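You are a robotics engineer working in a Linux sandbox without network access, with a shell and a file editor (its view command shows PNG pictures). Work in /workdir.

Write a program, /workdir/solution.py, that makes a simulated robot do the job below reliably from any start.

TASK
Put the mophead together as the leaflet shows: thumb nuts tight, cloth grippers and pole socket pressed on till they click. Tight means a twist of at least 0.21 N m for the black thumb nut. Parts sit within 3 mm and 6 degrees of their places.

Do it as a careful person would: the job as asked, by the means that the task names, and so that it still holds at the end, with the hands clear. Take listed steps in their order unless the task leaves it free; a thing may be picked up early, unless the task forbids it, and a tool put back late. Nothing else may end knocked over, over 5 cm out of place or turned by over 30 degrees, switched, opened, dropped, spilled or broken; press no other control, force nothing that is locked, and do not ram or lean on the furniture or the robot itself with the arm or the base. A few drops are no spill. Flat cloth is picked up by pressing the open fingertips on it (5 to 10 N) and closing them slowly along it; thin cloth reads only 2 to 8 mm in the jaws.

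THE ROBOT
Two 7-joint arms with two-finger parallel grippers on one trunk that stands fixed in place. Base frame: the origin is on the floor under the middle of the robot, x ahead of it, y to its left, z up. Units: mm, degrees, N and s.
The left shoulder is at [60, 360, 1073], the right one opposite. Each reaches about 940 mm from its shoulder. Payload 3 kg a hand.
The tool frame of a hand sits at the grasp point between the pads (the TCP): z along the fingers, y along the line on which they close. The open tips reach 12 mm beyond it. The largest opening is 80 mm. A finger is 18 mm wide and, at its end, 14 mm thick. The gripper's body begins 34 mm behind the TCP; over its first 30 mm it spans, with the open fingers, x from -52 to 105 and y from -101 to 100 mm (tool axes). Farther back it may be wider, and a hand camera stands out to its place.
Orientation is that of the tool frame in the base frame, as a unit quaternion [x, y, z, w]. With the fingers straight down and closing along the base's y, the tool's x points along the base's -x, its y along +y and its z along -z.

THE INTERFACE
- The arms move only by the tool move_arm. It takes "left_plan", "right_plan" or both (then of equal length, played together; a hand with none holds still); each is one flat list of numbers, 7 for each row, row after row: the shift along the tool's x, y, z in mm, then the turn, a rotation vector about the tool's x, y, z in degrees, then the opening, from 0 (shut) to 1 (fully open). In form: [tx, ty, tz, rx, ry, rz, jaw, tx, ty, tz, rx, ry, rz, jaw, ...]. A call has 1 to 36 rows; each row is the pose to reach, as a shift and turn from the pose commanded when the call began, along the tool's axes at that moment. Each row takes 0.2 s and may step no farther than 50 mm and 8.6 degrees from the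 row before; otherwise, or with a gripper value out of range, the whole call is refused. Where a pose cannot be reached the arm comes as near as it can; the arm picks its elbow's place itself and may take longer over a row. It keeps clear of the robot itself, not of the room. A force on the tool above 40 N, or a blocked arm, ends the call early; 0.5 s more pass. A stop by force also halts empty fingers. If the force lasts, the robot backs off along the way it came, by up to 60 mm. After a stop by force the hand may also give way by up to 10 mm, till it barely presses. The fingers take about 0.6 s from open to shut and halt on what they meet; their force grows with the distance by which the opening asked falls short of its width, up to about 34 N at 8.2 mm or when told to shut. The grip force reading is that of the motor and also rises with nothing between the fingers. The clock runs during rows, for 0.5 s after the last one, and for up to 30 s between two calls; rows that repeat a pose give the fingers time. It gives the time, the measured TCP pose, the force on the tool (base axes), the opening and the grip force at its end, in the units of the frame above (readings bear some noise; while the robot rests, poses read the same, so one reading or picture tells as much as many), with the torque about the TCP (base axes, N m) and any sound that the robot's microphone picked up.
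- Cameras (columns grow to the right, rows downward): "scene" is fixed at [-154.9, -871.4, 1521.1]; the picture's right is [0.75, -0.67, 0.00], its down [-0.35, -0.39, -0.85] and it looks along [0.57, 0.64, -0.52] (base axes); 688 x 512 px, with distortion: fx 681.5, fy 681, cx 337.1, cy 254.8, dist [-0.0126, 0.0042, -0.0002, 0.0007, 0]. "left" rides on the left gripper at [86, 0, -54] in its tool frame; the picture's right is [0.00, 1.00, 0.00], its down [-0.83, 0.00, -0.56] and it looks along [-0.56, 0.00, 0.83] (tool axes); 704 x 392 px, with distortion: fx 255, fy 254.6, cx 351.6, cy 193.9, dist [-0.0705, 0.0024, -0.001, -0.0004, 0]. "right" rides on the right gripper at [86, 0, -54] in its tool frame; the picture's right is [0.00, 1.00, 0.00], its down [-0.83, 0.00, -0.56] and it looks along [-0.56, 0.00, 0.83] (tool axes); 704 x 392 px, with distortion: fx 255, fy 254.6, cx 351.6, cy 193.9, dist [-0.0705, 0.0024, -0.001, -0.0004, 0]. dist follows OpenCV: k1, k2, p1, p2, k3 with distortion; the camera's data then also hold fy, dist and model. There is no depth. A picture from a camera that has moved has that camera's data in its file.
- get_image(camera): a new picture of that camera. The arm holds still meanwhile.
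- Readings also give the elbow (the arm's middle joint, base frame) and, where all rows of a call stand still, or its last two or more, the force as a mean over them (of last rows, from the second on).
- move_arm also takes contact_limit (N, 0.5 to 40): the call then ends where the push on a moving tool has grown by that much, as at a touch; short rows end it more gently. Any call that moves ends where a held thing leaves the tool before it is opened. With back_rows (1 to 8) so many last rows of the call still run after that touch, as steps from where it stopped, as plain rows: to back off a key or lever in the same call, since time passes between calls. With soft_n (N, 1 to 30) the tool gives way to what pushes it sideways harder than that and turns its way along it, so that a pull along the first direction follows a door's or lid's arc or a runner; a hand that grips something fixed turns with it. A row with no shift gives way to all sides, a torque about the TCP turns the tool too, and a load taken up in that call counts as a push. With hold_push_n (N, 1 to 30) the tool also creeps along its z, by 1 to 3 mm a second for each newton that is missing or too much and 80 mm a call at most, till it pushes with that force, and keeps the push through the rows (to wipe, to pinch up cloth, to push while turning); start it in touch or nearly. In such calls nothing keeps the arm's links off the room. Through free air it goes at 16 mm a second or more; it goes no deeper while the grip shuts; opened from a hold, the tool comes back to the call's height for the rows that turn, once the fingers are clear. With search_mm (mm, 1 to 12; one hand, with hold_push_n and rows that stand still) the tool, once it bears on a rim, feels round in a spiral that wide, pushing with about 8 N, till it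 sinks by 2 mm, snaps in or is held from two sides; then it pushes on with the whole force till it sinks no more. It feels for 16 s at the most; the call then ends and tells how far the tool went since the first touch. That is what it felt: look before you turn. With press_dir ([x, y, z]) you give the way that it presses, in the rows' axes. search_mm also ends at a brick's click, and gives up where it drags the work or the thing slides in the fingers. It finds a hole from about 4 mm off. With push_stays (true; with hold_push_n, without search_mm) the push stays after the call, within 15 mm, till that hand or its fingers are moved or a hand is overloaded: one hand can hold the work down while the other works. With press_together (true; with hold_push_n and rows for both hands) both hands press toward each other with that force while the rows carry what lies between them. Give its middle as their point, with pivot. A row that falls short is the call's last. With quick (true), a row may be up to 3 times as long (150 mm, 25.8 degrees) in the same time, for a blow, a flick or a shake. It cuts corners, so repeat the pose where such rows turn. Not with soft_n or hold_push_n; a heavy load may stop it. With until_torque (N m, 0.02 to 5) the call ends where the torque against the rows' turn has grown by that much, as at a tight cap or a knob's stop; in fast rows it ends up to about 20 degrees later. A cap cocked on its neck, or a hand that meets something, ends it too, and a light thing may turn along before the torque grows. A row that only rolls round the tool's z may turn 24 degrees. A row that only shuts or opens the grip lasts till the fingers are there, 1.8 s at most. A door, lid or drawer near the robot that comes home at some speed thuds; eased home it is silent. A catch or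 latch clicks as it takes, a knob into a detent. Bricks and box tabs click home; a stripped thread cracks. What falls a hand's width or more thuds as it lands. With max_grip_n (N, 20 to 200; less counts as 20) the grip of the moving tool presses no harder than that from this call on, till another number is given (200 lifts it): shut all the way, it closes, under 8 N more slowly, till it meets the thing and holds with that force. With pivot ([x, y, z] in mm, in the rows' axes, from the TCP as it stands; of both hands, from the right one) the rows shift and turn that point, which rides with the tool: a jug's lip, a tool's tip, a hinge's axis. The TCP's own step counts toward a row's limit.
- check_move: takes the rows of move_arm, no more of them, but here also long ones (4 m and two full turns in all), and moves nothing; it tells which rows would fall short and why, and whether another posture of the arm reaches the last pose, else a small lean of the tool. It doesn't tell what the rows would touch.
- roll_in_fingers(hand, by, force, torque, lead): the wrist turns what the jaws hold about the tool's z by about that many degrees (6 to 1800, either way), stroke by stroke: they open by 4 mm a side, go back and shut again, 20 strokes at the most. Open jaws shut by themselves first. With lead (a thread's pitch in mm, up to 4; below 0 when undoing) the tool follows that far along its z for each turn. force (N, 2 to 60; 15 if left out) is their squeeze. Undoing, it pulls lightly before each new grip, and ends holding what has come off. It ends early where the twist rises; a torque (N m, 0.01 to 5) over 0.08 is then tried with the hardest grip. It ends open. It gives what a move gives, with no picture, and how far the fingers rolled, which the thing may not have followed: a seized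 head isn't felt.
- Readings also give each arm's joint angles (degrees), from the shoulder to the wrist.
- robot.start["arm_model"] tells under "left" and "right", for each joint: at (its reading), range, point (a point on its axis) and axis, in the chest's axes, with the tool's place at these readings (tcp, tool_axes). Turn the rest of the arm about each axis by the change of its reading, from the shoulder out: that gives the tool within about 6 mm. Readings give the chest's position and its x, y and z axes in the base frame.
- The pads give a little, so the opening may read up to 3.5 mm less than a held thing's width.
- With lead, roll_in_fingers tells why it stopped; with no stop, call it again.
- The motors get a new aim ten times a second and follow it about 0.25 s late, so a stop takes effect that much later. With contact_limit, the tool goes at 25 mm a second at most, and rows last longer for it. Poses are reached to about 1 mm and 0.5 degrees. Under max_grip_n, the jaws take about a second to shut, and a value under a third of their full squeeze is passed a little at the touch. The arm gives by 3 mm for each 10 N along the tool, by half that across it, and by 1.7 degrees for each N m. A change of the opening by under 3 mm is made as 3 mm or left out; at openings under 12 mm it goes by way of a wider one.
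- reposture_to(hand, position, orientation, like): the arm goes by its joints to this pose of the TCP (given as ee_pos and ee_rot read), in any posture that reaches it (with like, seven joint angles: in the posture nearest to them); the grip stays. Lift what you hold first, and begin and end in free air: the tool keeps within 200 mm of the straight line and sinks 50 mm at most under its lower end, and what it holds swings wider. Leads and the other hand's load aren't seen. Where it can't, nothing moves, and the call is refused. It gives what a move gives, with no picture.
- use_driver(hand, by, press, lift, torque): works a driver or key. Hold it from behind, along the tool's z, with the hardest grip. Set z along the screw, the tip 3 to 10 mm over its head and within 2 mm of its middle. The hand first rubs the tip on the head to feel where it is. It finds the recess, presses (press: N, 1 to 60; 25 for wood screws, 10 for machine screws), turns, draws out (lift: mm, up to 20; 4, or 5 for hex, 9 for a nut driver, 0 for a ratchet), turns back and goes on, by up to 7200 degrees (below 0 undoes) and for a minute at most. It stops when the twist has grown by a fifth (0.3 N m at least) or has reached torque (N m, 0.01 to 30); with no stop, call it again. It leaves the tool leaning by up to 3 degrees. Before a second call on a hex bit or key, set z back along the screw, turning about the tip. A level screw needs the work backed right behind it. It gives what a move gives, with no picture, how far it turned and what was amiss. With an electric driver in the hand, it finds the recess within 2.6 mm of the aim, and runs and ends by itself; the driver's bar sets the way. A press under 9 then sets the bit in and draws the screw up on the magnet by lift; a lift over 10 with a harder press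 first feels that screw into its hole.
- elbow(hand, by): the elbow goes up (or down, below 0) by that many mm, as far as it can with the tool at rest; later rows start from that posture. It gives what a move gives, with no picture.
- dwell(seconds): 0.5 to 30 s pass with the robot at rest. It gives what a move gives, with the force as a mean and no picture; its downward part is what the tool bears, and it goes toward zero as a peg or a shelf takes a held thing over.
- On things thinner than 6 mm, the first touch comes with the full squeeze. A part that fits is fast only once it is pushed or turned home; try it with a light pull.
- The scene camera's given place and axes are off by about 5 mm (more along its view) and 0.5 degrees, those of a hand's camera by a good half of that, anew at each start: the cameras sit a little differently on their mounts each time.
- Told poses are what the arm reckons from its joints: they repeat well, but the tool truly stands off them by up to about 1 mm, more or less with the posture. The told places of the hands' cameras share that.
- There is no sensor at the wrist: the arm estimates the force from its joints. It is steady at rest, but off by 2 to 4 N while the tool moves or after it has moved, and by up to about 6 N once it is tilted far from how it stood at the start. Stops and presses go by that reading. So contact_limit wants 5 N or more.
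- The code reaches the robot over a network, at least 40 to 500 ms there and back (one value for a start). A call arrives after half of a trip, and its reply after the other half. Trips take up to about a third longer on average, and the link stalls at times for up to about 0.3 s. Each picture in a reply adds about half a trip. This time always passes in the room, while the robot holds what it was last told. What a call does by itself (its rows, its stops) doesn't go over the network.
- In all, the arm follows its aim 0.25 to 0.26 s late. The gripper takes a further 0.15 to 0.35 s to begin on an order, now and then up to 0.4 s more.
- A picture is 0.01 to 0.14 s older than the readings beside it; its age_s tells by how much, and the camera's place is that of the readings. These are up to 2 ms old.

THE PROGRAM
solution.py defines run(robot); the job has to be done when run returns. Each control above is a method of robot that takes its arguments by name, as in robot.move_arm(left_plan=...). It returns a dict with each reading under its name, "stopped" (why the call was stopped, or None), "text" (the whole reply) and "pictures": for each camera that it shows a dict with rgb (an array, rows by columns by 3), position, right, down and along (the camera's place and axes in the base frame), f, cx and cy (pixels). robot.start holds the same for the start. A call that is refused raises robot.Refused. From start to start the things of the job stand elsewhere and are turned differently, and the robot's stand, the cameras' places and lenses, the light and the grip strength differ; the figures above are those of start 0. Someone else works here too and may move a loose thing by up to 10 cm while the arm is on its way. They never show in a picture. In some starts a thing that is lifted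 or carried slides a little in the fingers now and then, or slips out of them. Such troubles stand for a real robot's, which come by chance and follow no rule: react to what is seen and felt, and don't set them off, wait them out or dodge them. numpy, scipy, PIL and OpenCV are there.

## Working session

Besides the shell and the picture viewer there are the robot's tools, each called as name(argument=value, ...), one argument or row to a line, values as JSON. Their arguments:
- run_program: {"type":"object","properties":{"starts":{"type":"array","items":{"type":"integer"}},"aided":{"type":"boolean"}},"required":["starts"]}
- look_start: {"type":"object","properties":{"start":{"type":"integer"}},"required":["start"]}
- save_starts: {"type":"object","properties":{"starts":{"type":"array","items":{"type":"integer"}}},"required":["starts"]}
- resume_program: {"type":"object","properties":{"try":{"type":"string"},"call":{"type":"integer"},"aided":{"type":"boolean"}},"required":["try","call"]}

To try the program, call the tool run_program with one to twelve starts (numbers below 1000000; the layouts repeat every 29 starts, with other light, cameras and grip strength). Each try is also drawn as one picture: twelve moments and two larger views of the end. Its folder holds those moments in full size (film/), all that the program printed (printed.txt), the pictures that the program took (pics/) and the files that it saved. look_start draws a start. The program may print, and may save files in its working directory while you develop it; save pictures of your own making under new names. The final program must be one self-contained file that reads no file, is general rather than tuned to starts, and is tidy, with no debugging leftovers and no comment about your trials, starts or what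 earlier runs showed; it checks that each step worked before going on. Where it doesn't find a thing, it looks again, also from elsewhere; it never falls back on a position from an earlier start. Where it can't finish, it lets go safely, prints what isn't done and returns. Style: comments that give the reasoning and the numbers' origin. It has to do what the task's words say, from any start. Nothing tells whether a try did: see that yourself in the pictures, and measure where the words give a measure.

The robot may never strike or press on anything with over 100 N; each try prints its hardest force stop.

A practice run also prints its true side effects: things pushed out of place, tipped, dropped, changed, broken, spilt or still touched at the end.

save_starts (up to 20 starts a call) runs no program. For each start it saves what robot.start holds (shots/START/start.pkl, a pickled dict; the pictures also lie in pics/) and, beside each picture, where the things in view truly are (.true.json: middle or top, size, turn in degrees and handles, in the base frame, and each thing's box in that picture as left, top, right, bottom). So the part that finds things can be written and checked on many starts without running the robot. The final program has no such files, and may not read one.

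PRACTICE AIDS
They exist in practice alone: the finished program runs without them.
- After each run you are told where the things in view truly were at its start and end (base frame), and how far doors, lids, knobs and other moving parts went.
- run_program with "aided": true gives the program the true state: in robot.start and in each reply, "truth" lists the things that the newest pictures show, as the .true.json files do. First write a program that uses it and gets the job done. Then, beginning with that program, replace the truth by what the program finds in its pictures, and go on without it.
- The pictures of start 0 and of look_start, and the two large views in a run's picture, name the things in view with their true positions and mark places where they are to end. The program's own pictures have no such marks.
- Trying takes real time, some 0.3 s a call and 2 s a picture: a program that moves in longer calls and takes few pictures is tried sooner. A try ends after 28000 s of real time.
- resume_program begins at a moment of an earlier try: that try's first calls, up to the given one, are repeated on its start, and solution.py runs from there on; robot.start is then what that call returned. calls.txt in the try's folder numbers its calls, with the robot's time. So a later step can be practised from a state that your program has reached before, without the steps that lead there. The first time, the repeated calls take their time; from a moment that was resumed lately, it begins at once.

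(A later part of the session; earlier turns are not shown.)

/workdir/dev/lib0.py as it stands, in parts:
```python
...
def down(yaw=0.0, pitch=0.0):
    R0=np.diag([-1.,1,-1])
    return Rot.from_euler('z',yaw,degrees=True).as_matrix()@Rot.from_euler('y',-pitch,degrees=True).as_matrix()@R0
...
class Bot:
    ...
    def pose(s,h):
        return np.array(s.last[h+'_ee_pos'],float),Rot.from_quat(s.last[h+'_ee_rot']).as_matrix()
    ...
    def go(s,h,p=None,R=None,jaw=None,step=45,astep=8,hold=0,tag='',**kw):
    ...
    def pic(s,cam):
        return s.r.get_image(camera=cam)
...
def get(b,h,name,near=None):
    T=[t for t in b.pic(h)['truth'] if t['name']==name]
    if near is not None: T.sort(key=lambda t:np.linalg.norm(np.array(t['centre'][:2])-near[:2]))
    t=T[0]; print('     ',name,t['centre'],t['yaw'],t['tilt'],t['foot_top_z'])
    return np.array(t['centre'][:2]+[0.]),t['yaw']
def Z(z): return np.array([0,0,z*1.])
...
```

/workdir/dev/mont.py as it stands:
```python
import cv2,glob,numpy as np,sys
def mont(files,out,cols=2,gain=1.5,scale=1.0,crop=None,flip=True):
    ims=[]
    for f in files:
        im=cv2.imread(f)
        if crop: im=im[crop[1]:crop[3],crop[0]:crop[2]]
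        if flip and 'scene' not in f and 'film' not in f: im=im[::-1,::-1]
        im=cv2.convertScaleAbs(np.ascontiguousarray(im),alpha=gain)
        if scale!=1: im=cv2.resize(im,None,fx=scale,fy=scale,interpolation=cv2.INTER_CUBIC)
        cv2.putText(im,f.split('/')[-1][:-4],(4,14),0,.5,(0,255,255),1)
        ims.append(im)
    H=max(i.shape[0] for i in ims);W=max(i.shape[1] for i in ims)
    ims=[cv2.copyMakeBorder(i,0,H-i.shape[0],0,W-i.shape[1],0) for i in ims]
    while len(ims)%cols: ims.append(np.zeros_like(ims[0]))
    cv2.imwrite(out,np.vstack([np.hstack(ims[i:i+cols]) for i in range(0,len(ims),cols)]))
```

```bash
cd /workdir; cut -c1-260 runs/011_start0/printed.txt; python3 -c "
import sys;sys.path.insert(0,'dev')
from mont import *
f=[x for x in sorted(glob.glob('runs/011*/pics/*.png')) if '000_' not in x]
mont(f[:4],'pics/a.png',cols=2)
"
```

```text
 t 353.8 [597.4 121.2 900.7] err [-0.6 -0.8  0.7] [ 0.27 -0.15 -0.3 ] F [-1.0, -0.6, -1.0] M [-0.18, 0.08, -0.15] w 0.0 26.6 []
 t 355.8 [597.2  67.2 784.5] err [-0.8  0.2 -0.5] [ 0.07 -0.11 -0.14] F [1.2, 1.7, -1.9] M [-0.33, 0.33, -0.22] w 0.0 26.4 []
touch t 358.0 [597.5  66.7 769.3] err [-0.5 -0.3  9.3] [ 0.09 -0.1  -0.06] F [0.7, -0.5, 1.0] M [0.12, 0.03, -0.04] w 0.0 26.3 ["stopped in row 8 (left hand): the force on the tool changed by as much as was asked; the commanded pose now lies on the row's line,
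hold t 360.1 [597.5  66.7 769.1] err [ 0.   0.  -0.2] [-0.   -0.16  0.03] F [-4.1, 1.0, 13.9] M [0.17, 0.17, -0.01] w 0.0 26.1 []
grip t 361.8 [ 597.4 -109.8  793.1] err [-0.6 -0.1  0.9] [-0.   -0.   -0.25] F [2.5, 0.2, -1.9] M [0.03, 0.23, 0.12] w 26.5 34.2 []
turn t 363.5 [ 597.5 -109.8  793. ] err [-0.5 -0.1  0.8] [-0.07  0.15  0.01] F [1.2, 2.2, -1.2] M [-0.02, 0.15, 0.05] w 26.5 34.3 []
turn t 364.9 [ 597.5 -109.8  793. ] err [-0.5 -0.1  0.8] [-0.06  0.15 -0.41] F [3.6, -0.5, -1.3] M [0.05, 0.18, 0.05] w 26.5 33.7 []
turn t 366.6 [ 597.6 -109.7  793. ] err [-0.4  0.   0.8] [ 0.06  0.1  -0.26] F [3.6, -0.6, -1.0] M [-0.06, 0.15, 0.04] w 26.5 33.6 []
turn t 368.0 [ 597.6 -109.7  793. ] err [-0.4  0.   0.8] [ 0.07  0.09 -0.3 ] F [2.8, -0.4, -1.0] M [-0.16, 0.18, -0.08] w 26.5 34.3 []
turn t 369.5 [ 597.6 -109.7  792.9] err [-0.4  0.   0.7] [-0.01  0.16 -0.34] F [2.3, 0.7, -1.3] M [-0.2, 0.06, -0.07] w 26.5 34.2 []
turn t 371.1 [ 597.7 -109.7  792.9] err [-0.3  0.   0.7] [ 0.    0.16 -0.08] F [2.4, 1.3, 0.1] M [-0.23, 0.14, -0.05] w 26.5 34.0 []
turn t 372.6 [ 597.7 -109.7  792.9] err [-0.3  0.   0.7] [ 0.01  0.16 -0.3 ] F [1.7, 1.9, 0.7] M [-0.37, 0.01, -0.06] w 26.5 34.1 []
turn t 374.1 [ 597.8 -109.8  792.9] err [-0.2 -0.1  0.7] [ 0.09  0.07 -0.2 ] F [3.3, 1.2, 0.2] M [-0.26, 0.21, -0.04] w 26.5 34.1 []
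turn t 375.7 [ 597.8 -109.8  792.8] err [-0.2 -0.1  0.6] [ 0.04  0.16 -0.25] F [4.1, 0.0, -0.7] M [-0.11, 0.36, 0.03] w 26.5 34.2 []
      black thumb nut [598.0, -110.0, 783.0] 74.0 0 [777.0, 789.0]
turn t 377.4 [ 597.9 -109.8  792.8] err [-0.1 -0.1  0.6] [ 0.1   0.05 -0.31] F [3.7, 1.3, -1.0] M [-0.19, 0.26, 0.0] w 26.5 34.4 []
      black thumb nut [598.0, -110.0, 783.0] 64.0 0 [777.0, 789.0]
turn t 379.3 [ 597.8 -109.9  792.8] err [-0.2 -0.2  0.6] [ 0.04 -0.11 -0.01] F [2.9, 1.0, -0.1] M [-0.37, -0.06, -0.04] w 26.5 33.7 []
      black thumb nut [598.0, -110.0, 783.0] 54.0 0 [777.0, 789.0]
turn t 381.2 [ 597.5 -110.1  792.9] err [-0.5 -0.4  0.7] [ 0.03 -0.11  0.27] F [2.0, 1.7, -0.5] M [-0.45, -0.09, 0.26] w 26.5 34.1 []
      black thumb nut [598.0, -110.0, 783.0] 46.0 0 [777.0, 789.0]
      mop frame [598.0, -62.0, 764.0] -91.0 0 [740.0, 788.0]
 t 381.2 [597.5  66.5 769.1] err [ 0.  -0.2  0. ] [ 0.    0.12 -0.19] F [-4.9, 1.5, 16.3] M [0.17, 0.21, -0.09] w 0.0 26.6 []
open t 382.7 [ 597.2 -110.   793.3] err [-0.8 -0.3  1.1] [ 0.06 -0.22 -0.45] F [1.3, 1.9, -0.5] M [-0.31, 0.06, -0.04] w 38.4 0.1 []
back t 386.6 [ 597.8 -110.7  792.4] err [-0.2 -0.7  0.4] [-0.03 -0.11 -0.27] F [0.3, -1.5, -0.8] M [0.05, 0.08, -0.06] w 38.4 0.1 []
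grip t 387.9 [ 598.  -110.2  792.8] err [ 0.  -0.2  0.8] [-0.14 -0.08 -0.27] F [-1.6, -3.2, -0.9] M [0.26, -0.1, -0.02] w 26.5 34.4 []
turn t 389.5 [ 597.3 -110.2  792.7] err [-0.7 -0.2  0.7] [-0.04 -0.11  0.63] F [-2.3, -2.3, 0.9] M [-0.12, 0.27, 0.48] w 26.5 33.8 []
      black thumb nut [597.0, -110.0, 783.0] 39.0 0 [777.0, 789.0]
turn t 391.2 [ 597.4 -110.4  792.7] err [-0.6 -0.4  0.7] [0.  0.  0.2] F [-0.2, -2.2, 0.5] M [0.13, -0.08, 0.23] w 27.0 34.5 []
      black thumb nut [597.0, -110.0, 783.0] 39.0 0 [777.0, 789.0]
turn t 393.1 [ 597.4 -110.6  792.7] err [-0.6 -0.6  0.7] [ 0.06  0.1  -0.1 ] F [-0.4, -1.1, 0.6] M [-0.32, 0.24, 0.08] w 26.7 33.8 []
      black thumb nut [597.0, -110.0, 783.0] 39.0 0 [777.0, 789.0]
turn t 394.8 [ 597.  -110.4  792.6] err [-1.  -0.4  0.6] [0.07 0.09 0.36] F [-0.4, -1.6, 2.0] M [-0.14, 0.46, 0.45] w 26.5 34.3 []
      black thumb nut [597.0, -110.0, 783.0] 38.0 0 [777.0, 789.0]
turn t 396.5 [ 596.9 -110.3  792.6] err [-1.1 -0.3  0.6] [0.07 0.09 0.39] F [-1.5, -1.3, 0.3] M [-0.09, 0.31, 0.38] w 27.0 33.8 []
      black thumb nut [597.0, -110.0, 783.0] 38.0 0 [777.0, 789.0]
turn t 398.4 [ 597.  -110.1  792.6] err [-1.  -0.1  0.6] [0.08 0.24 0.  ] F [-3.8, -1.8, 1.8] M [-0.11, 0.15, 0.16] w 26.7 34.2 []
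      black thumb nut [597.0, -110.0, 783.0] 38.0 0 [777.0, 789.0]
turn t 400.1 [ 597.1 -110.   792.5] err [-0.9  0.   0.5] [0.09 0.07 0.59] F [-1.9, -0.2, 1.4] M [0.09, 0.21, 0.43] w 26.5 34.0 []
      black thumb nut [597.0, -110.0, 783.0] 38.0 0 [777.0, 789.0]
turn t 401.8 [ 597.  -110.3  792.5] err [-1.  -0.3  0.5] [0.25 0.04 0.3 ] F [-2.2, -0.4, 1.1] M [-0.07, 0.18, 0.33] w 27.0 34.3 []
      black thumb nut [597.0, -110.0, 783.0] 38.0 0 [777.0, 789.0]
turn t 403.7 [ 597.  -110.4  792.5] err [-1.  -0.4  0.5] [ 0.16 -0.04 -0.1 ] F [-2.6, 1.1, 1.2] M [-0.15, 0.2, 0.18] w 26.7 33.6 []
      black thumb nut [597.0, -110.0, 783.0] 38.0 0 [777.0, 789.0]
turn t 405.4 [ 597.4 -110.1  792.6] err [-0.6 -0.1  0.6] [ 0.2  -0.16  0.41] F [-0.7, 0.9, 0.2] M [-0.36, -0.08, 0.08] w 26.5 34.2 []
      black thumb nut [598.0, -110.0, 783.0] 38.0 0 [777.0, 789.0]
turn t 407.3 [ 597.3 -110.2  792.7] err [-0.7 -0.2  0.7] [-0.19  0.18  0.24] F [-1.1, -1.0, 0.2] M [0.11, 0.27, 0.4] w 27.0 34.1 []
      black thumb nut [597.0, -110.0, 783.0] 38.0 0 [777.0, 789.0]
turn t 409.2 [ 597.3 -110.1  792.7] err [-0.7 -0.1  0.7] [-0.03  0.11 -0.34] F [1.8, -1.3, 0.0] M [-0.26, -0.13, 0.0] w 26.9 34.4 []
      black thumb nut [597.0, -110.0, 783.0] 38.0 0 [777.0, 789.0]
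      mop frame [598.0, -62.0, 764.0] -91.0 0 [740.0, 788.0]
 t 409.2 [597.7  66.3 769.1] err [ 0.2 -0.4  0. ] [ 0.    0.12 -0.19] F [-4.4, 1.1, 15.9] M [0.13, 0.19, 0.0] w 0.0 25.9 []
open t 410.9 [ 597.  -110.1  793.1] err [-1.  -0.1  1.1] [ 0.    0.   -0.34] F [0.6, -1.5, 0.1] M [-0.02, 0.01, 0.03] w 38.8 0.2 []
back t 414.8 [ 597.8 -109.7  792.5] err [-0.2  0.3  0.5] [-0.11  0.03 -0.02] F [1.9, -0.3, 1.7] M [-0.11, 0.2, 0.01] w 38.8 0.1 []
grip t 416.0 [ 598.1 -110.6  793.1] err [ 0.1 -0.6  1.1] [ 0.    0.   -0.13] F [2.4, -1.0, 1.3] M [-0.4, 0.38, 0.01] w 26.9 33.6 []
turn t 417.7 [ 597.6 -110.1  792.9] err [-0.4 -0.1  0.9] [-0.08 -0.22  0.48] F [2.8, 1.0, 3.7] M [-0.32, 0.44, 0.37] w 26.5 34.7 []
      black thumb nut [597.0, -110.0, 783.0] 37.0 0 [777.0, 789.0]
turn t 419.4 [ 597.4 -110.   792.8] err [-0.6  0.   0.8] [-0.1  -0.21  0.46] F [0.5, 2.3, 0.4] M [-0.33, 0.31, 0.38] w 27.0 33.9 []
      black thumb nut [597.0, -110.0, 783.0] 37.0 0 [777.0, 789.0]
turn t 421.3 [ 597.7 -110.8  792.8] err [-0.3 -0.8  0.8] [-0.21 -0.14  0.16] F [-1.4, -1.7, -0.1] M [-0.16, -0.05, 0.23] w 26.9 33.9 []
      black thumb nut [597.0, -110.0, 783.0] 37.0 0 [777.0, 789.0]
turn t 423.0 [ 597.5 -110.6  792.8] err [-0.5 -0.6  0.8] [-0.32 -0.06  0.52] F [-1.1, -1.9, -1.2] M [-0.19, -0.07, 0.27] w 26.5 34.0 []
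      black thumb nut [597.0, -110.0, 783.0] 37.0 0 [777.0, 789.0]
turn t 424.7 [ 597.2 -109.7  792.7] err [-0.8  0.3  0.7] [-0.32 -0.03  0.55] F [-1.7, 0.1, -0.1] M [-0.31, -0.04, 0.3] w 27.0 34.4 []
      black thumb nut [597.0, -110.0, 783.0] 37.0 0 [777.0, 789.0]
turn t 426.6 [ 597.4 -110.1  792.7] err [-0.6 -0.1  0.7] [-0.16  0.    0.  ] F [1.2, -0.2, -0.8] M [-0.32, 0.47, 0.14] w 26.9 34.4 []
      black thumb nut [598.0, -110.0, 783.0] 37.0 0 [777.0, 789.0]
      mop frame [598.0, -62.0, 764.0] -91.0 0 [740.0, 788.0]
 t 426.6 [597.7  66.2 769.1] err [ 0.2 -0.5  0. ] [ 0.    0.12 -0.19] F [-4.6, 1.5, 15.8] M [0.18, 0.21, -0.04] w 0.0 26.2 []
open t 428.3 [ 597.4 -110.   792.1] err [-0.6  0.   0.1] [-0.16  0.   -0.08] F [2.2, 1.1, -1.0] M [-0.22, 0.25, -0.07] w 38.8 0.0 []
back t 430.6 [ 598.  -110.1  792.8] err [ 0.  -0.1  0.8] [-0.03 -0.11 -0.13] F [-1.4, -0.2, -1.3] M [-0.08, -0.19, 0.01] w 38.8 0.1 []
roll t 445.7 [ 596.6 -109.9  793.2] err [-1.4  0.1  1.2] [ 0.08 -0.14 -9.88] F [0.8, -1.9, -0.1] M [0.14, 0.15, -0.03] w 42.7 0.1 ['fingers rolled: 47.0', 'strokes: 2', 'stopped: the twist at the wrist rose to the torque asked for']
      black thumb nut [597.0, -110.0, 783.0] 37.0 0 [777.0, 789.0]
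      mop frame [598.0, -62.0, 764.0] -91.0 0 [740.0, 788.0]
```

View /workdir/pics/a.png

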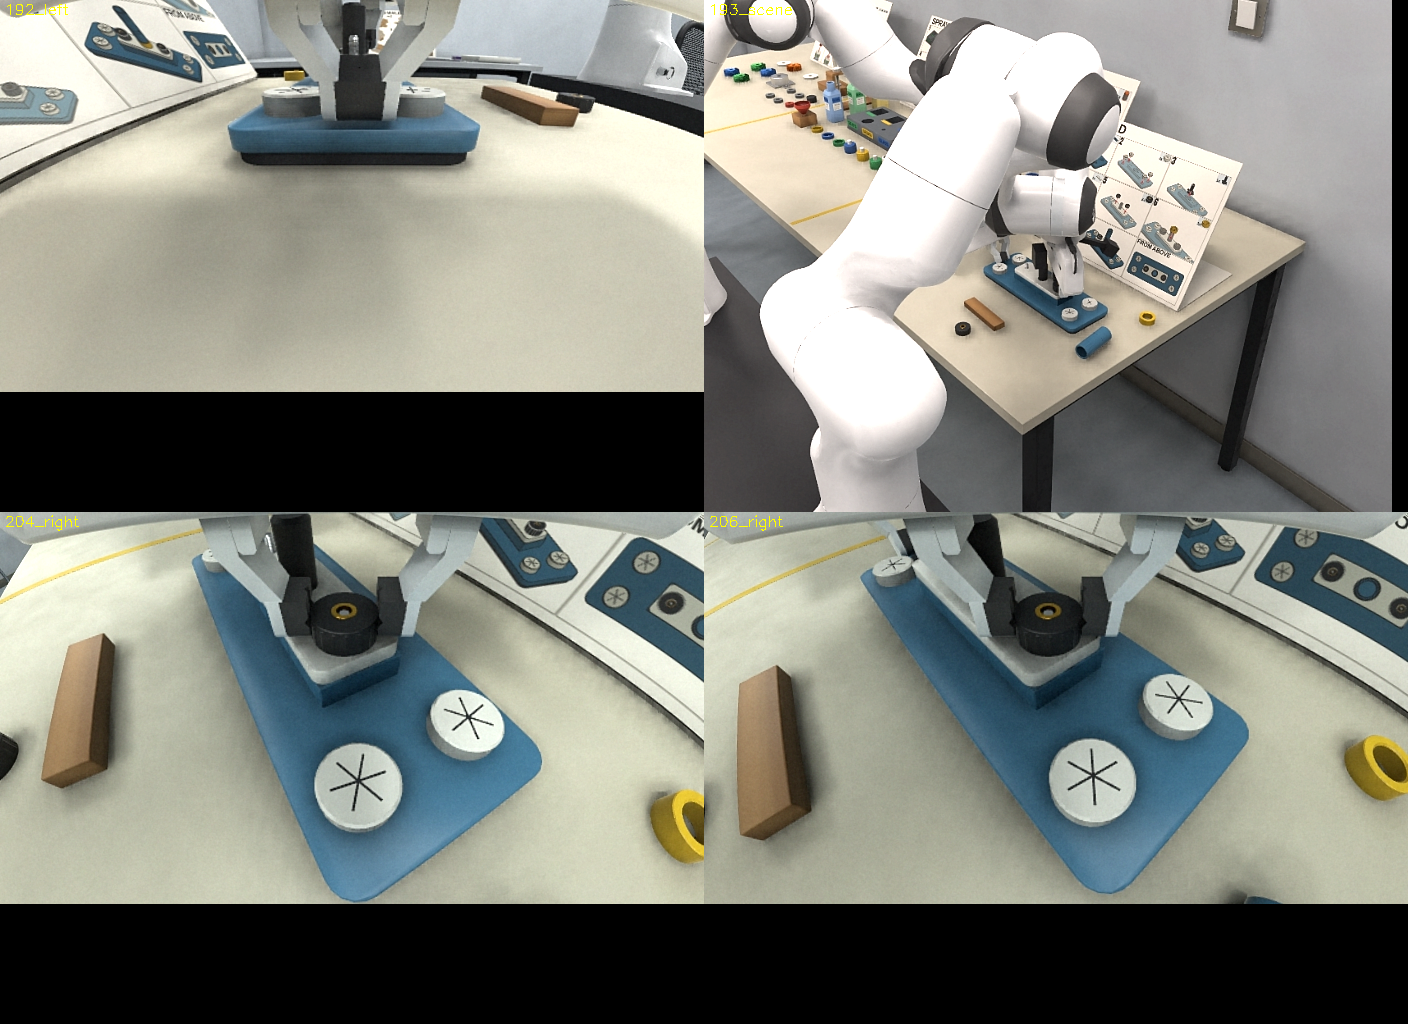

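```bash
cd /workdir; tail -1 runs/011_start0/calls.txt; cat >> dev/lib0.py <<'EOF'
def check(b,h,path):
    p0,R0=b.cmd[h];rows=[];pp,RR=p0,R0
    for p,R in path:
        rows+=list(R0.T@(np.array(p)-p0))+list(Rot.from_matrix(R0.T@R).as_rotvec(degrees=True))+[1]
    return b.r.check_move(**{h+'_plan':[float(x) for x in rows]})['text']
EOF
cat dev/lib0.py > solution.py; cat >> solution.py <<'EOF'
def run(robot):
    b=Bot(robot)
    h='right'; b.jaw[h]=.5
    b.go(h,b.cmd[h][0]+Z(70),hold=2); b.cmd[h]=b.pose(h)
    b.go('left',b.cmd['left'][0]+Z(80),hold=2); b.cmd['left']=b.pose('left')
    b.go('left',[450,450,1000],down(),jaw=1)
    G=np.array([687,-255,0.])
    b.go(h,G+Z(850),down(),jaw=.6)
    b.go(h,G+Z(754),step=20,hold=1);b.pic(h)
    b.go(h,jaw=0,tag='grip');b.pic(h)
    b.go(h,G+Z(850))
    c,y=get(b,h,'swivel post')
    b.go(h,c+Z(850),down(90));b.pic(h)
    b.go(h,c+Z(830),hold=1);get(b,h,'yellow marker ring')
    b.go(h,c+Z(788),step=3,contact_limit=6,tag='touch');get(b,h,'yellow marker ring')
    b.go(h,jaw=.5,tag='open')
    b.go(h,b.cmd[h][0]+Z(80),hold=2); b.cmd[h]=b.pose(h);get(b,h,'yellow marker ring')
    b.go(h,[480,-250,900],down(),jaw=.6)
    for F in [(450,-110),(450,140),(550,0),(660,-90),(660,60)]:
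        for psi in (0,30,60,90,120):
            out=[]
            for pitch in (-90,-75):
                y=psi-180
                path=[([480,-250,900],down(y/2)),([480,-250,900],down(y,pitch/3))]+[([(480+F[0])/2,(-250+F[1])/2,920],down(y,pitch*2/3)),([*F,900],down(y,pitch)),([*F,850],down(y,pitch))]
                out.append(check(b,h,path)[:150])
            print(F,psi,out)
EOF
```

```text
225 446.1 s get_image
```

resume_program(
  try="011_start0",
  call=225,
  aided=true,
)

```text
start 0: the program ran to its end; ended at 484 s after 70 calls; force stops 0; side effects: none; picture: runs/012_start0/film.png
truly, at the start (base frame, mm): mop frame middle [603.0, -53.0, 764.0], turned -92.0 degrees; swivel post middle [662.0, 137.0, 768.0], turned -131.0 degrees; keeper plate middle [465.0, -43.0, 756.0], turned -93.0 degrees; yellow marker ring middle [687.0, -255.0, 746.0], turned -149.0 degrees; pole socket middle [553.0, -245.0, 754.0], turned -173.0 degrees; black thumb nut middle [408.0, -55.0, 746.0], turned -4.0 degrees; black thumb nut middle [399.0, -200.0, 746.0], turned 49.0 degrees; cloth gripper middle [567.0, 191.0, 748.0], turned -66.0 degrees; cloth gripper middle [459.0, 93.0, 748.0], turned -115.0 degrees; cloth gripper middle [506.0, 253.0, 748.0], turned -97.0 degrees; cloth gripper middle [404.0, 112.0, 748.0], turned -9.0 degrees; new filter middle [650.0, 290.0, 770.0], turned -90.0 degrees; wooden rest middle [465.0, -43.0, 746.0], turned -93.0 degrees; vacuum motor unit middle [730.0, 400.0, 808.0], turned -90.0 degrees; scrap tray middle [760.0, 255.0, 755.0], turned -90.0 degrees; mophead leaflet middle [837.0, -63.0, 873.0], turned -88.0 degrees
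truly, at the end (base frame, mm): mop frame middle [598.0, -62.0, 764.0], turned -91.0 degrees; swivel post middle [598.0, -62.0, 783.0], turned -90.0 degrees; keeper plate middle [598.0, -62.0, 773.0], turned -91.0 degrees; yellow marker ring middle [598.0, -63.0, 783.0], turned -59.0 degrees; pole socket middle [553.0, -245.0, 754.0], turned -173.0 degrees; black thumb nut middle [408.0, -55.0, 746.0], turned -4.0 degrees; black thumb nut middle [597.0, -110.0, 783.0], turned 37.0 degrees; cloth gripper middle [625.0, 40.0, 756.0], turned -65.0 degrees; cloth gripper middle [623.0, -166.0, 756.0], turned -113.0 degrees; cloth gripper middle [573.0, 41.0, 756.0], turned -96.0 degrees; cloth gripper middle [571.0, -165.0, 757.0], turned -12.0 degrees; wooden rest middle [465.0, -43.0, 746.0], turned -93.0 degrees; new filter middle [650.0, 290.0, 770.0], turned -90.0 degrees; dosing cup middle [655.0, 595.0, 768.0], turned -90.0 degrees; vacuum motor unit middle [730.0, 400.0, 808.0], turned -90.0 degrees; mophead leaflet middle [837.0, -63.0, 873.0], turned -88.0 degrees
 0 ['right hand would fall short: row 4, 5 (row 4: joint 5, 7 at its end (1 is at the shoulder); short by 58.0 mm and 20.0 degrees; another posture of the ', 'right hand would fall short: row 2, 3, 5 (row 2: joint 7 at its end (1 is at the shoulder); short by 1.0 mm and 16.0 degrees; another posture of the a']
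(550, 0) 30 ['right hand would fall short: row 4, 5 (row 4: joint 5 at its end (1 is at the shoulder); short by 113.0 mm and 35.0 degrees; another posture of the ar', 'right hand would fall short: row 4, 5 (row 4: joint 2, 5 at its end (1 is at the shoulder); short by 50.0 mm and 13.0 degrees; no clear posture reache']
(550, 0) 60 ['every row is in reach', 'every row is in reach']
(550, 0) 90 ['every row is in reach', 'every row is in reach']
(550, 0) 120 ['every row is in reach', 'every row is in reach']
(660, -90) 0 ['right hand would fall short: row 4, 5 (row 4: joint 2, 5, 7 at its end (1 is at the shoulder); short by 65.0 mm and 24.0 degrees; another posture of t', 'right hand would fall short: row 2, 3, 5 (row 2: joint 7 at its end (1 is at the shoulder); short by 1.0 mm and 16.0 degrees; another posture of the a']
(660, -90) 30 ['right hand would fall short: row 4, 5 (row 4: joint 5 at its end (1 is at the shoulder); short by 74.0 mm and 23.0 degrees; another posture of the arm', 'right hand would fall short: row 4, 5 (row 4: joint 5 at its end (1 is at the shoulder); short by 36.0 mm and 10.0 degrees; no clear posture reaches t']
(660, -90) 60 ['every row is in reach', 'every row is in reach']
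(660, -90) 90 ['every row is in reach', 'every row is in reach']
(660, -90) 120 ['every row is in reach', 'every row is in reach']
(660, 60) 0 ['right hand would fall short: row 4, 5 (row 4: joint 2, 5, 7 at its end (1 is at the shoulder); short by 56.0 mm and 13.0 degrees; another posture of t', 'right hand would fall short: row 2, 3 (row 2: joint 7 at its end (1 is at the shoulder); short by 1.0 mm and 16.0 degrees; another posture of the arm ']
(660, 60) 30 ['right hand would fall short: row 4, 5 (row 4: joint 5 at its end (1 is at the shoulder); short by 143.0 mm and 31.0 degrees; another posture of the ar', 'right hand would fall short: row 4, 5 (row 4: joint 2, 5 at its end (1 is at the shoulder); short by 45.0 mm and 7.0 degrees; no clear posture reaches']
(660, 60) 60 ['every row is in reach', 'every row is in reach']
(660, 60) 90 ['every row is in reach', 'every row is in reach']
(660, 60) 120 ['every row is in reach', 'every row is in reach']
```

```bash
cd /workdir; cut -c1-360 runs/012_start0/printed.txt | sed 's/right hand would fall short//g'
```

```text
 t 447.6 [ 596.6 -109.5  863.1] err [0.2 0.5 0. ] [0. 0. 0.] F [0.7, 0.0, -0.7] M [-0.17, 0.03, -0.06] w 39.8 0.1 []
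 t 449.1 [598.   67.1 842.5] err [ 0.4  0.9 -6.7] [-0.02  0.21  0.2 ] F [0.1, -0.8, -2.0] M [-0.01, 0.18, -0.29] w 0.0 26.6 []
 t 452.1 [449.4 450.1 999.6] err [-0.6  0.1 -0.4] [-0.34  0.11  0.46] F [-0.6, -1.7, -2.1] M [0.19, -0.05, -0.1] w 80.1 0.0 []
 t 456.4 [ 687.  -254.6  848.9] err [ 0.   0.4 -1.1] [0.   0.34 0.23] F [2.1, -1.2, 1.3] M [-0.04, 0.28, -0.06] w 47.8 0.0 []
 t 458.2 [ 687.5 -254.7  753.6] err [ 0.5  0.3 -0.4] [-0.11  0.23  0.34] F [1.6, 2.4, -0.5] M [-0.38, 0.16, -0.2] w 47.8 0.1 []
grip t 459.9 [ 687.5 -254.7  753.7] err [ 0.5  0.3 -0.3] [-0.11  0.23  0.34] F [1.6, 2.3, -0.6] M [-0.38, 0.18, -0.21] w 29.1 34.2 []
 t 461.4 [ 686.8 -254.6  849.4] err [-0.2  0.4 -0.6] [-0.11  0.34  0.34] F [0.9, 0.5, -1.0] M [-0.2, 0.18, -0.08] w 29.1 34.2 []
      swivel post [598.0, -62.0, 783.0] -90.0 0 [755.0, 811.0]
 t 464.8 [597.7 -62.1 849.8] err [-0.3 -0.1 -0.2] [ 0.    0.32 -0.16] F [0.1, 1.3, -0.6] M [-0.22, 0.04, -0.06] w 29.1 33.8 []
 t 466.1 [598.1 -61.9 829.2] err [ 0.1  0.1 -0.8] [-0.16  0.    0.32] F [1.4, 0.4, -0.9] M [-0.19, 0.13, 0.04] w 29.1 34.5 []
      yellow marker ring [598.0, -63.0, 822.0] -59.0 0 [816.0, 828.0]
touch t 470.2 [598.3 -61.8 790.6] err [0.3 0.2 2.6] [-0.16  0.    0.32] F [0.6, 0.2, -1.0] M [-0.25, 0.1, 0.04] w 29.1 34.5 ["stopped in row 14 (right hand): the force on the tool changed by as much as was asked; the commanded pose now lies on the row's line, as far along as the tool got"]
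      yellow marker ring [598.0, -63.0, 783.0] -59.0 0 [777.0, 789.0]
open t 471.7 [598.3 -61.9 790.6] err [ 0.  -0.1  0. ] [0. 0. 0.] F [0.4, 0.3, -1.1] M [-0.25, 0.11, 0.04] w 40.1 0.2 []
 t 473.1 [597.7 -62.1 870.7] err [-0.6 -0.3  0.1] [0. 0. 0.] F [0.5, 0.1, -1.6] M [-0.16, 0.06, 0.01] w 40.1 0.1 []
      yellow marker ring [598.0, -63.0, 783.0] -59.0 0 [777.0, 789.0]
 t 476.4 [ 479.5 -249.8  899.8] err [-0.5  0.2 -0.2] [ 0.23 -0.23 -0.23] F [1.4, 0.0, 0.6] M [-0.16, 0.3, -0.07] w 48.1 0.1 []
(450, -110) 0 [": row 4, 5 (row 4: the arm would meet the robot's body; short by 54.0 mm and 33.0 degrees; another posture of the arm reach", ': row 2, 3, 4, 5 (row 2: joint 7 at its end (1 is at the shoulder); short by 1.0 mm and 16.0 degrees; another posture of th']
(450, -110) 30 [': row 4, 5 (row 4: joint 5 at its end (1 is at the shoulder); short by 66.0 mm and 36.0 degrees; another posture of the arm', ': row 4, 5 (row 4: joint 5 at its end (1 is at the shoulder); short by 42.0 mm and 19.0 degrees; another posture of the arm']
(450, -110) 60 ['every row is in reach', 'every row is in reach']
(450, -110) 90 ['every row is in reach', 'every row is in reach']
(450, -110) 120 ['every row is in reach', 'every row is in reach']
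(450, 140) 0 [': row 4, 5 (row 4: joint 2, 5, 6, 7 at its end (1 is at the shoulder); short by 21.0 mm and 4.0 degrees; another posture of', ': row 2, 3, 5 (row 2: joint 7 at its end (1 is at the shoulder); short by 1.0 mm and 16.0 degrees; another posture of the a']
(450, 140) 30 [": row 4, 5 (row 4: the arm would meet the robot's body; short by 165.0 mm and 34.0 degrees; another posture of the arm reac", ": row 4, 5 (row 4: the arm would meet the robot's body; short by 66.0 mm and 11.0 degrees; another posture of the arm reach"]
(450, 140) 60 ['every row is in reach', ': row 4, 5 (row 4: joint 5 at its end (1 is at the shoulder); short by 14.0 mm and 2.0 degrees; another posture of the arm ']
(450, 140) 90 ['every row is in reach', 'every row is in reach']
(450, 140) 120 ['every row is in reach', 'every row is in reach']
(550, 0) 0 [': row 4, 5 (row 4: joint 5, 7 at its end (1 is at the shoulder); short by 58.0 mm and 20.0 degrees; another posture of the ', ': row 2, 3, 5 (row 2: joint 7 at its end (1 is at the shoulder); short by 1.0 mm and 16.0 degrees; another posture of the a']
(550, 0) 30 [': row 4, 5 (row 4: joint 5 at its end (1 is at the shoulder); short by 113.0 mm and 35.0 degrees; another posture of the ar', ': row 4, 5 (row 4: joint 2, 5 at its end (1 is at the shoulder); short by 50.0 mm and 13.0 degrees; no clear posture reache']
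(550, 0) 60 ['every row is in reach', 'every row is in reach']
(550, 0) 90 ['every row is in reach', 'every row is in reach']
(550, 0) 120 ['every row is in reach', 'every row is in reach']
(660, -90) 0 [': row 4, 5 (row 4: joint 2, 5, 7 at its end (1 is at the shoulder); short by 65.0 mm and 24.0 degrees; another posture of t', ': row 2, 3, 5 (row 2: joint 7 at its end (1 is at the shoulder); short by 1.0 mm and 16.0 degrees; another posture of the a']
(660, -90) 30 [': row 4, 5 (row 4: joint 5 at its end (1 is at the shoulder); short by 74.0 mm and 23.0 degrees; another posture of the arm', ': row 4, 5 (row 4: joint 5 at its end (1 is at the shoulder); short by 36.0 mm and 10.0 degrees; no clear posture reaches t']
(660, -90) 60 ['every row is in reach', 'every row is in reach']
(660, -90) 90 ['every row is in reach', 'every row is in reach']
(660, -90) 120 ['every row is in reach', 'every row is in reach']
(660, 60) 0 [': row 4, 5 (row 4: joint 2, 5, 7 at its end (1 is at the shoulder); short by 56.0 mm and 13.0 degrees; another posture of t', ': row 2, 3 (row 2: joint 7 at its end (1 is at the shoulder); short by 1.0 mm and 16.0 degrees; another posture of the arm ']
(660, 60) 30 [': row 4, 5 (row 4: joint 5 at its end (1 is at the shoulder); short by 143.0 mm and 31.0 degrees; another posture of the ar', ': row 4, 5 (row 4: joint 2, 5 at its end (1 is at the shoulder); short by 45.0 mm and 7.0 degrees; no clear posture reaches']
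(660, 60) 60 ['every row is in reach', 'every row is in reach']
(660, 60) 90 ['every row is in reach', 'every row is in reach']
(660, 60) 120 ['every row is in reach', 'every row is in reach']
```

```bash
cd /workdir; ls; ls dev runs; cat dev/lib0.py; cat dev/cam.py; cat dev/mont.py; cat dev/truth.py
```

```text
dev
pics
runs
shots
solution.py
start0
dev:
cam.py
corr0r.npy
lib0.py
m1.py
mont.py
truth.py

runs:
003_start0
004_start0
005_start0
006_start0
007_start0
008_start0
009_start0
010_start0
011_start0
012_start0
import numpy as np, cv2, pickle
from scipy.spatial.transform import Rotation as Rot
np.set_printoptions(precision=2,suppress=True,linewidth=200)
def down(yaw=0.0, pitch=0.0):
    R0=np.diag([-1.,1,-1])
    return Rot.from_euler('z',yaw,degrees=True).as_matrix()@Rot.from_euler('y',-pitch,degrees=True).as_matrix()@R0
STD=('time','left','right','chest')
class Bot:
    def __init__(s,robot):
        s.r=robot; s.last=robot.start; s.jaw={h:(1 if robot.start[h+'_grip_force']<8 and robot.start[h+'_width']>75 else 0) for h in('left','right')}
        s.cmd={h:s.pose(h) for h in('left','right')}
    def pose(s,h):
        return np.array(s.last[h+'_ee_pos'],float),Rot.from_quat(s.last[h+'_ee_rot']).as_matrix()
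    def show(s,h,tag=''):
        r=s.last;p,R=s.pose(h);pc,Rc=s.cmd[h]
        ex=[l for l in r['text'].split('\n') if not l.startswith(STD)]
        print(tag,'t',r['time'],p,'err',p-pc,Rot.from_matrix(R@Rc.T).as_rotvec(degrees=True),'F',r[h+'_ft_force'],'M',r[h+'_moment'],'w',r[h+'_width'],r[h+'_grip_force'],ex)
    def go(s,h,p=None,R=None,jaw=None,step=45,astep=8,hold=0,tag='',**kw):
        p0,R0=s.cmd[h]
        p=p0 if p is None else np.array(p,float); R=R0 if R is None else R
        if jaw is not None: s.jaw[h]=jaw
        d=R0.T@(p-p0); rv=Rot.from_matrix(R0.T@R).as_rotvec(degrees=True)
        n=int(max(1,np.ceil(np.linalg.norm(d)/step),np.ceil(np.linalg.norm(rv)/astep)))
        rows=[]
        for i in list(range(1,n+1))+[n]*hold: rows+=list(d*i/n)+list(rv*i/n)+[s.jaw[h]]
        s.last=s.r.move_arm(**{h+'_plan':[float(x) for x in rows]},**kw)
        s.cmd[h]=(p,R)
        s.show(h,tag)
        if s.last['stopped'] or 'hold_push_n' in kw or 'soft_n' in kw: s.cmd[h]=s.pose(h)
        return s.last
    def fine(s,h,p,R=None,n=2):
        R=s.cmd[h][1] if R is None else R
        for i in range(n):
            q,Q=s.pose(h)
            if np.linalg.norm(q-p)<.2: break
            s.go(h,s.cmd[h][0]+p-q,R@Q.T@s.cmd[h][1],hold=1,tag='  fine')
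    def pic(s,cam):
        return s.r.get_image(camera=cam)
    def tr(s,cam,*names):
        for t in s.pic(cam)['truth']:
            if t['name'] in names: print('   ',t)
def get(b,h,name,near=None):
    T=[t for t in b.pic(h)['truth'] if t['name']==name]
    if near is not None: T.sort(key=lambda t:np.linalg.norm(np.array(t['centre'][:2])-near[:2]))
    t=T[0]; print('     ',name,t['centre'],t['yaw'],t['tilt'],t['foot_top_z'])
    return np.array(t['centre'][:2]+[0.]),t['yaw']
def Z(z): return np.array([0,0,z*1.])
def frame(b,h):
    c,y=get(b,h,'mop frame');a=np.radians(-92.24);u=np.array([np.cos(a),np.sin(a),0]);v=np.array([-u[1],u[0],0])
    return c,u,v
def check(b,h,path):
    p0,R0=b.cmd[h];rows=[];pp,RR=p0,R0
    for p,R in path:
        rows+=list(R0.T@(np.array(p)-p0))+list(Rot.from_matrix(R0.T@R).as_rotvec(degrees=True))+[1]
    return b.r.check_move(**{h+'_plan':[float(x) for x in rows]})['text']
import json,cv2,numpy as np
from scipy.spatial.transform import Rotation as Rot
class Cam:
    def __init__(s,f,corr=None):
        j=json.load(open(f[:-4]+'.json')); s.j=j
        s.im=cv2.imread(f); s.p=np.array(j['position']); s.R=np.array([j['right'],j['down'],j['along']])
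        u,_,vt=np.linalg.svd(s.R); s.R=u@vt
        s.K=np.array([[j['f'],0,j['cx']],[0,j['fy'],j['cy']],[0,0,1]]); s.d=np.array(j['dist'],float)
        s.corr=np.zeros(6) if corr is None else corr
    def pose(s,corr=None):
        c=s.corr if corr is None else corr
        return s.p+s.R.T@c[:3], Rot.from_rotvec(c[3:],degrees=True).as_matrix()@s.R
    def proj(s,P,corr=None):
        p,R=s.pose(corr)
        q=(np.asarray(P,float)-p)@R.T
        x=q[...,0]/q[...,2];y=q[...,1]/q[...,2];r=x*x+y*y;k1,k2,p1,p2,k3=s.d
        g=1+k1*r+k2*r*r
        return np.stack([s.K[0,0]*(x*g+2*p1*x*y+p2*(r+2*x*x))+s.K[0,2],s.K[1,1]*(y*g+p1*(r+2*y*y)+2*p2*x*y)+s.K[1,2]],-1)
    def plane(s,uv,z,corr=None):
        p,R=s.pose(corr)
        n=cv2.undistortPointsIter(np.array(uv,float).reshape(-1,1,2),s.K,s.d,None,None,(3,50,1e-9)).reshape(-1,2)
        d=np.c_[n,np.ones(len(n))]@R
        return p+d*((z-p[2])/d[:,2])[:,None]
    def rect(s,c,yaw,w,h,res,z):
        a=np.radians(yaw);u=np.array([np.cos(a),np.sin(a),0]);v=np.array([np.sin(a),-np.cos(a),0])
        X,Y=np.meshgrid((np.arange(int(w*res))-w*res/2)/res,(np.arange(int(h*res))-h*res/2)/res)
        P=np.array([c[0],c[1],z])+X[...,None]*u+Y[...,None]*v
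        m=s.proj(P).astype(np.float32)
        return cv2.remap(s.im,m[...,0],m[...,1],cv2.INTER_CUBIC)
import cv2,glob,numpy as np,sys
def mont(files,out,cols=2,gain=1.5,scale=1.0,crop=None,flip=True):
    ims=[]
    for f in files:
        im=cv2.imread(f)
        if crop: im=im[crop[1]:crop[3],crop[0]:crop[2]]
        if flip and 'scene' not in f and 'film' not in f: im=im[::-1,::-1]
        im=cv2.convertScaleAbs(np.ascontiguousarray(im),alpha=gain)
        if scale!=1: im=cv2.resize(im,None,fx=scale,fy=scale,interpolation=cv2.INTER_CUBIC)
        cv2.putText(im,f.split('/')[-1][:-4],(4,14),0,.5,(0,255,255),1)
        ims.append(im)
    H=max(i.shape[0] for i in ims);W=max(i.shape[1] for i in ims)
    ims=[cv2.copyMakeBorder(i,0,H-i.shape[0],0,W-i.shape[1],0) for i in ims]
    while len(ims)%cols: ims.append(np.zeros_like(ims[0]))
    cv2.imwrite(out,np.vstack([np.hstack(ims[i:i+cols]) for i in range(0,len(ims),cols)]))
import json,pickle,numpy as np
def truth(s):
    T={}
    for c in ['scene','left','right']:
        for t in json.load(open(f'/workdir/shots/{s}/pics/000_{c}.true.json'))['things']:
            T[(t['name'],tuple(t['centre']))]=t
    return list(T.values())
```

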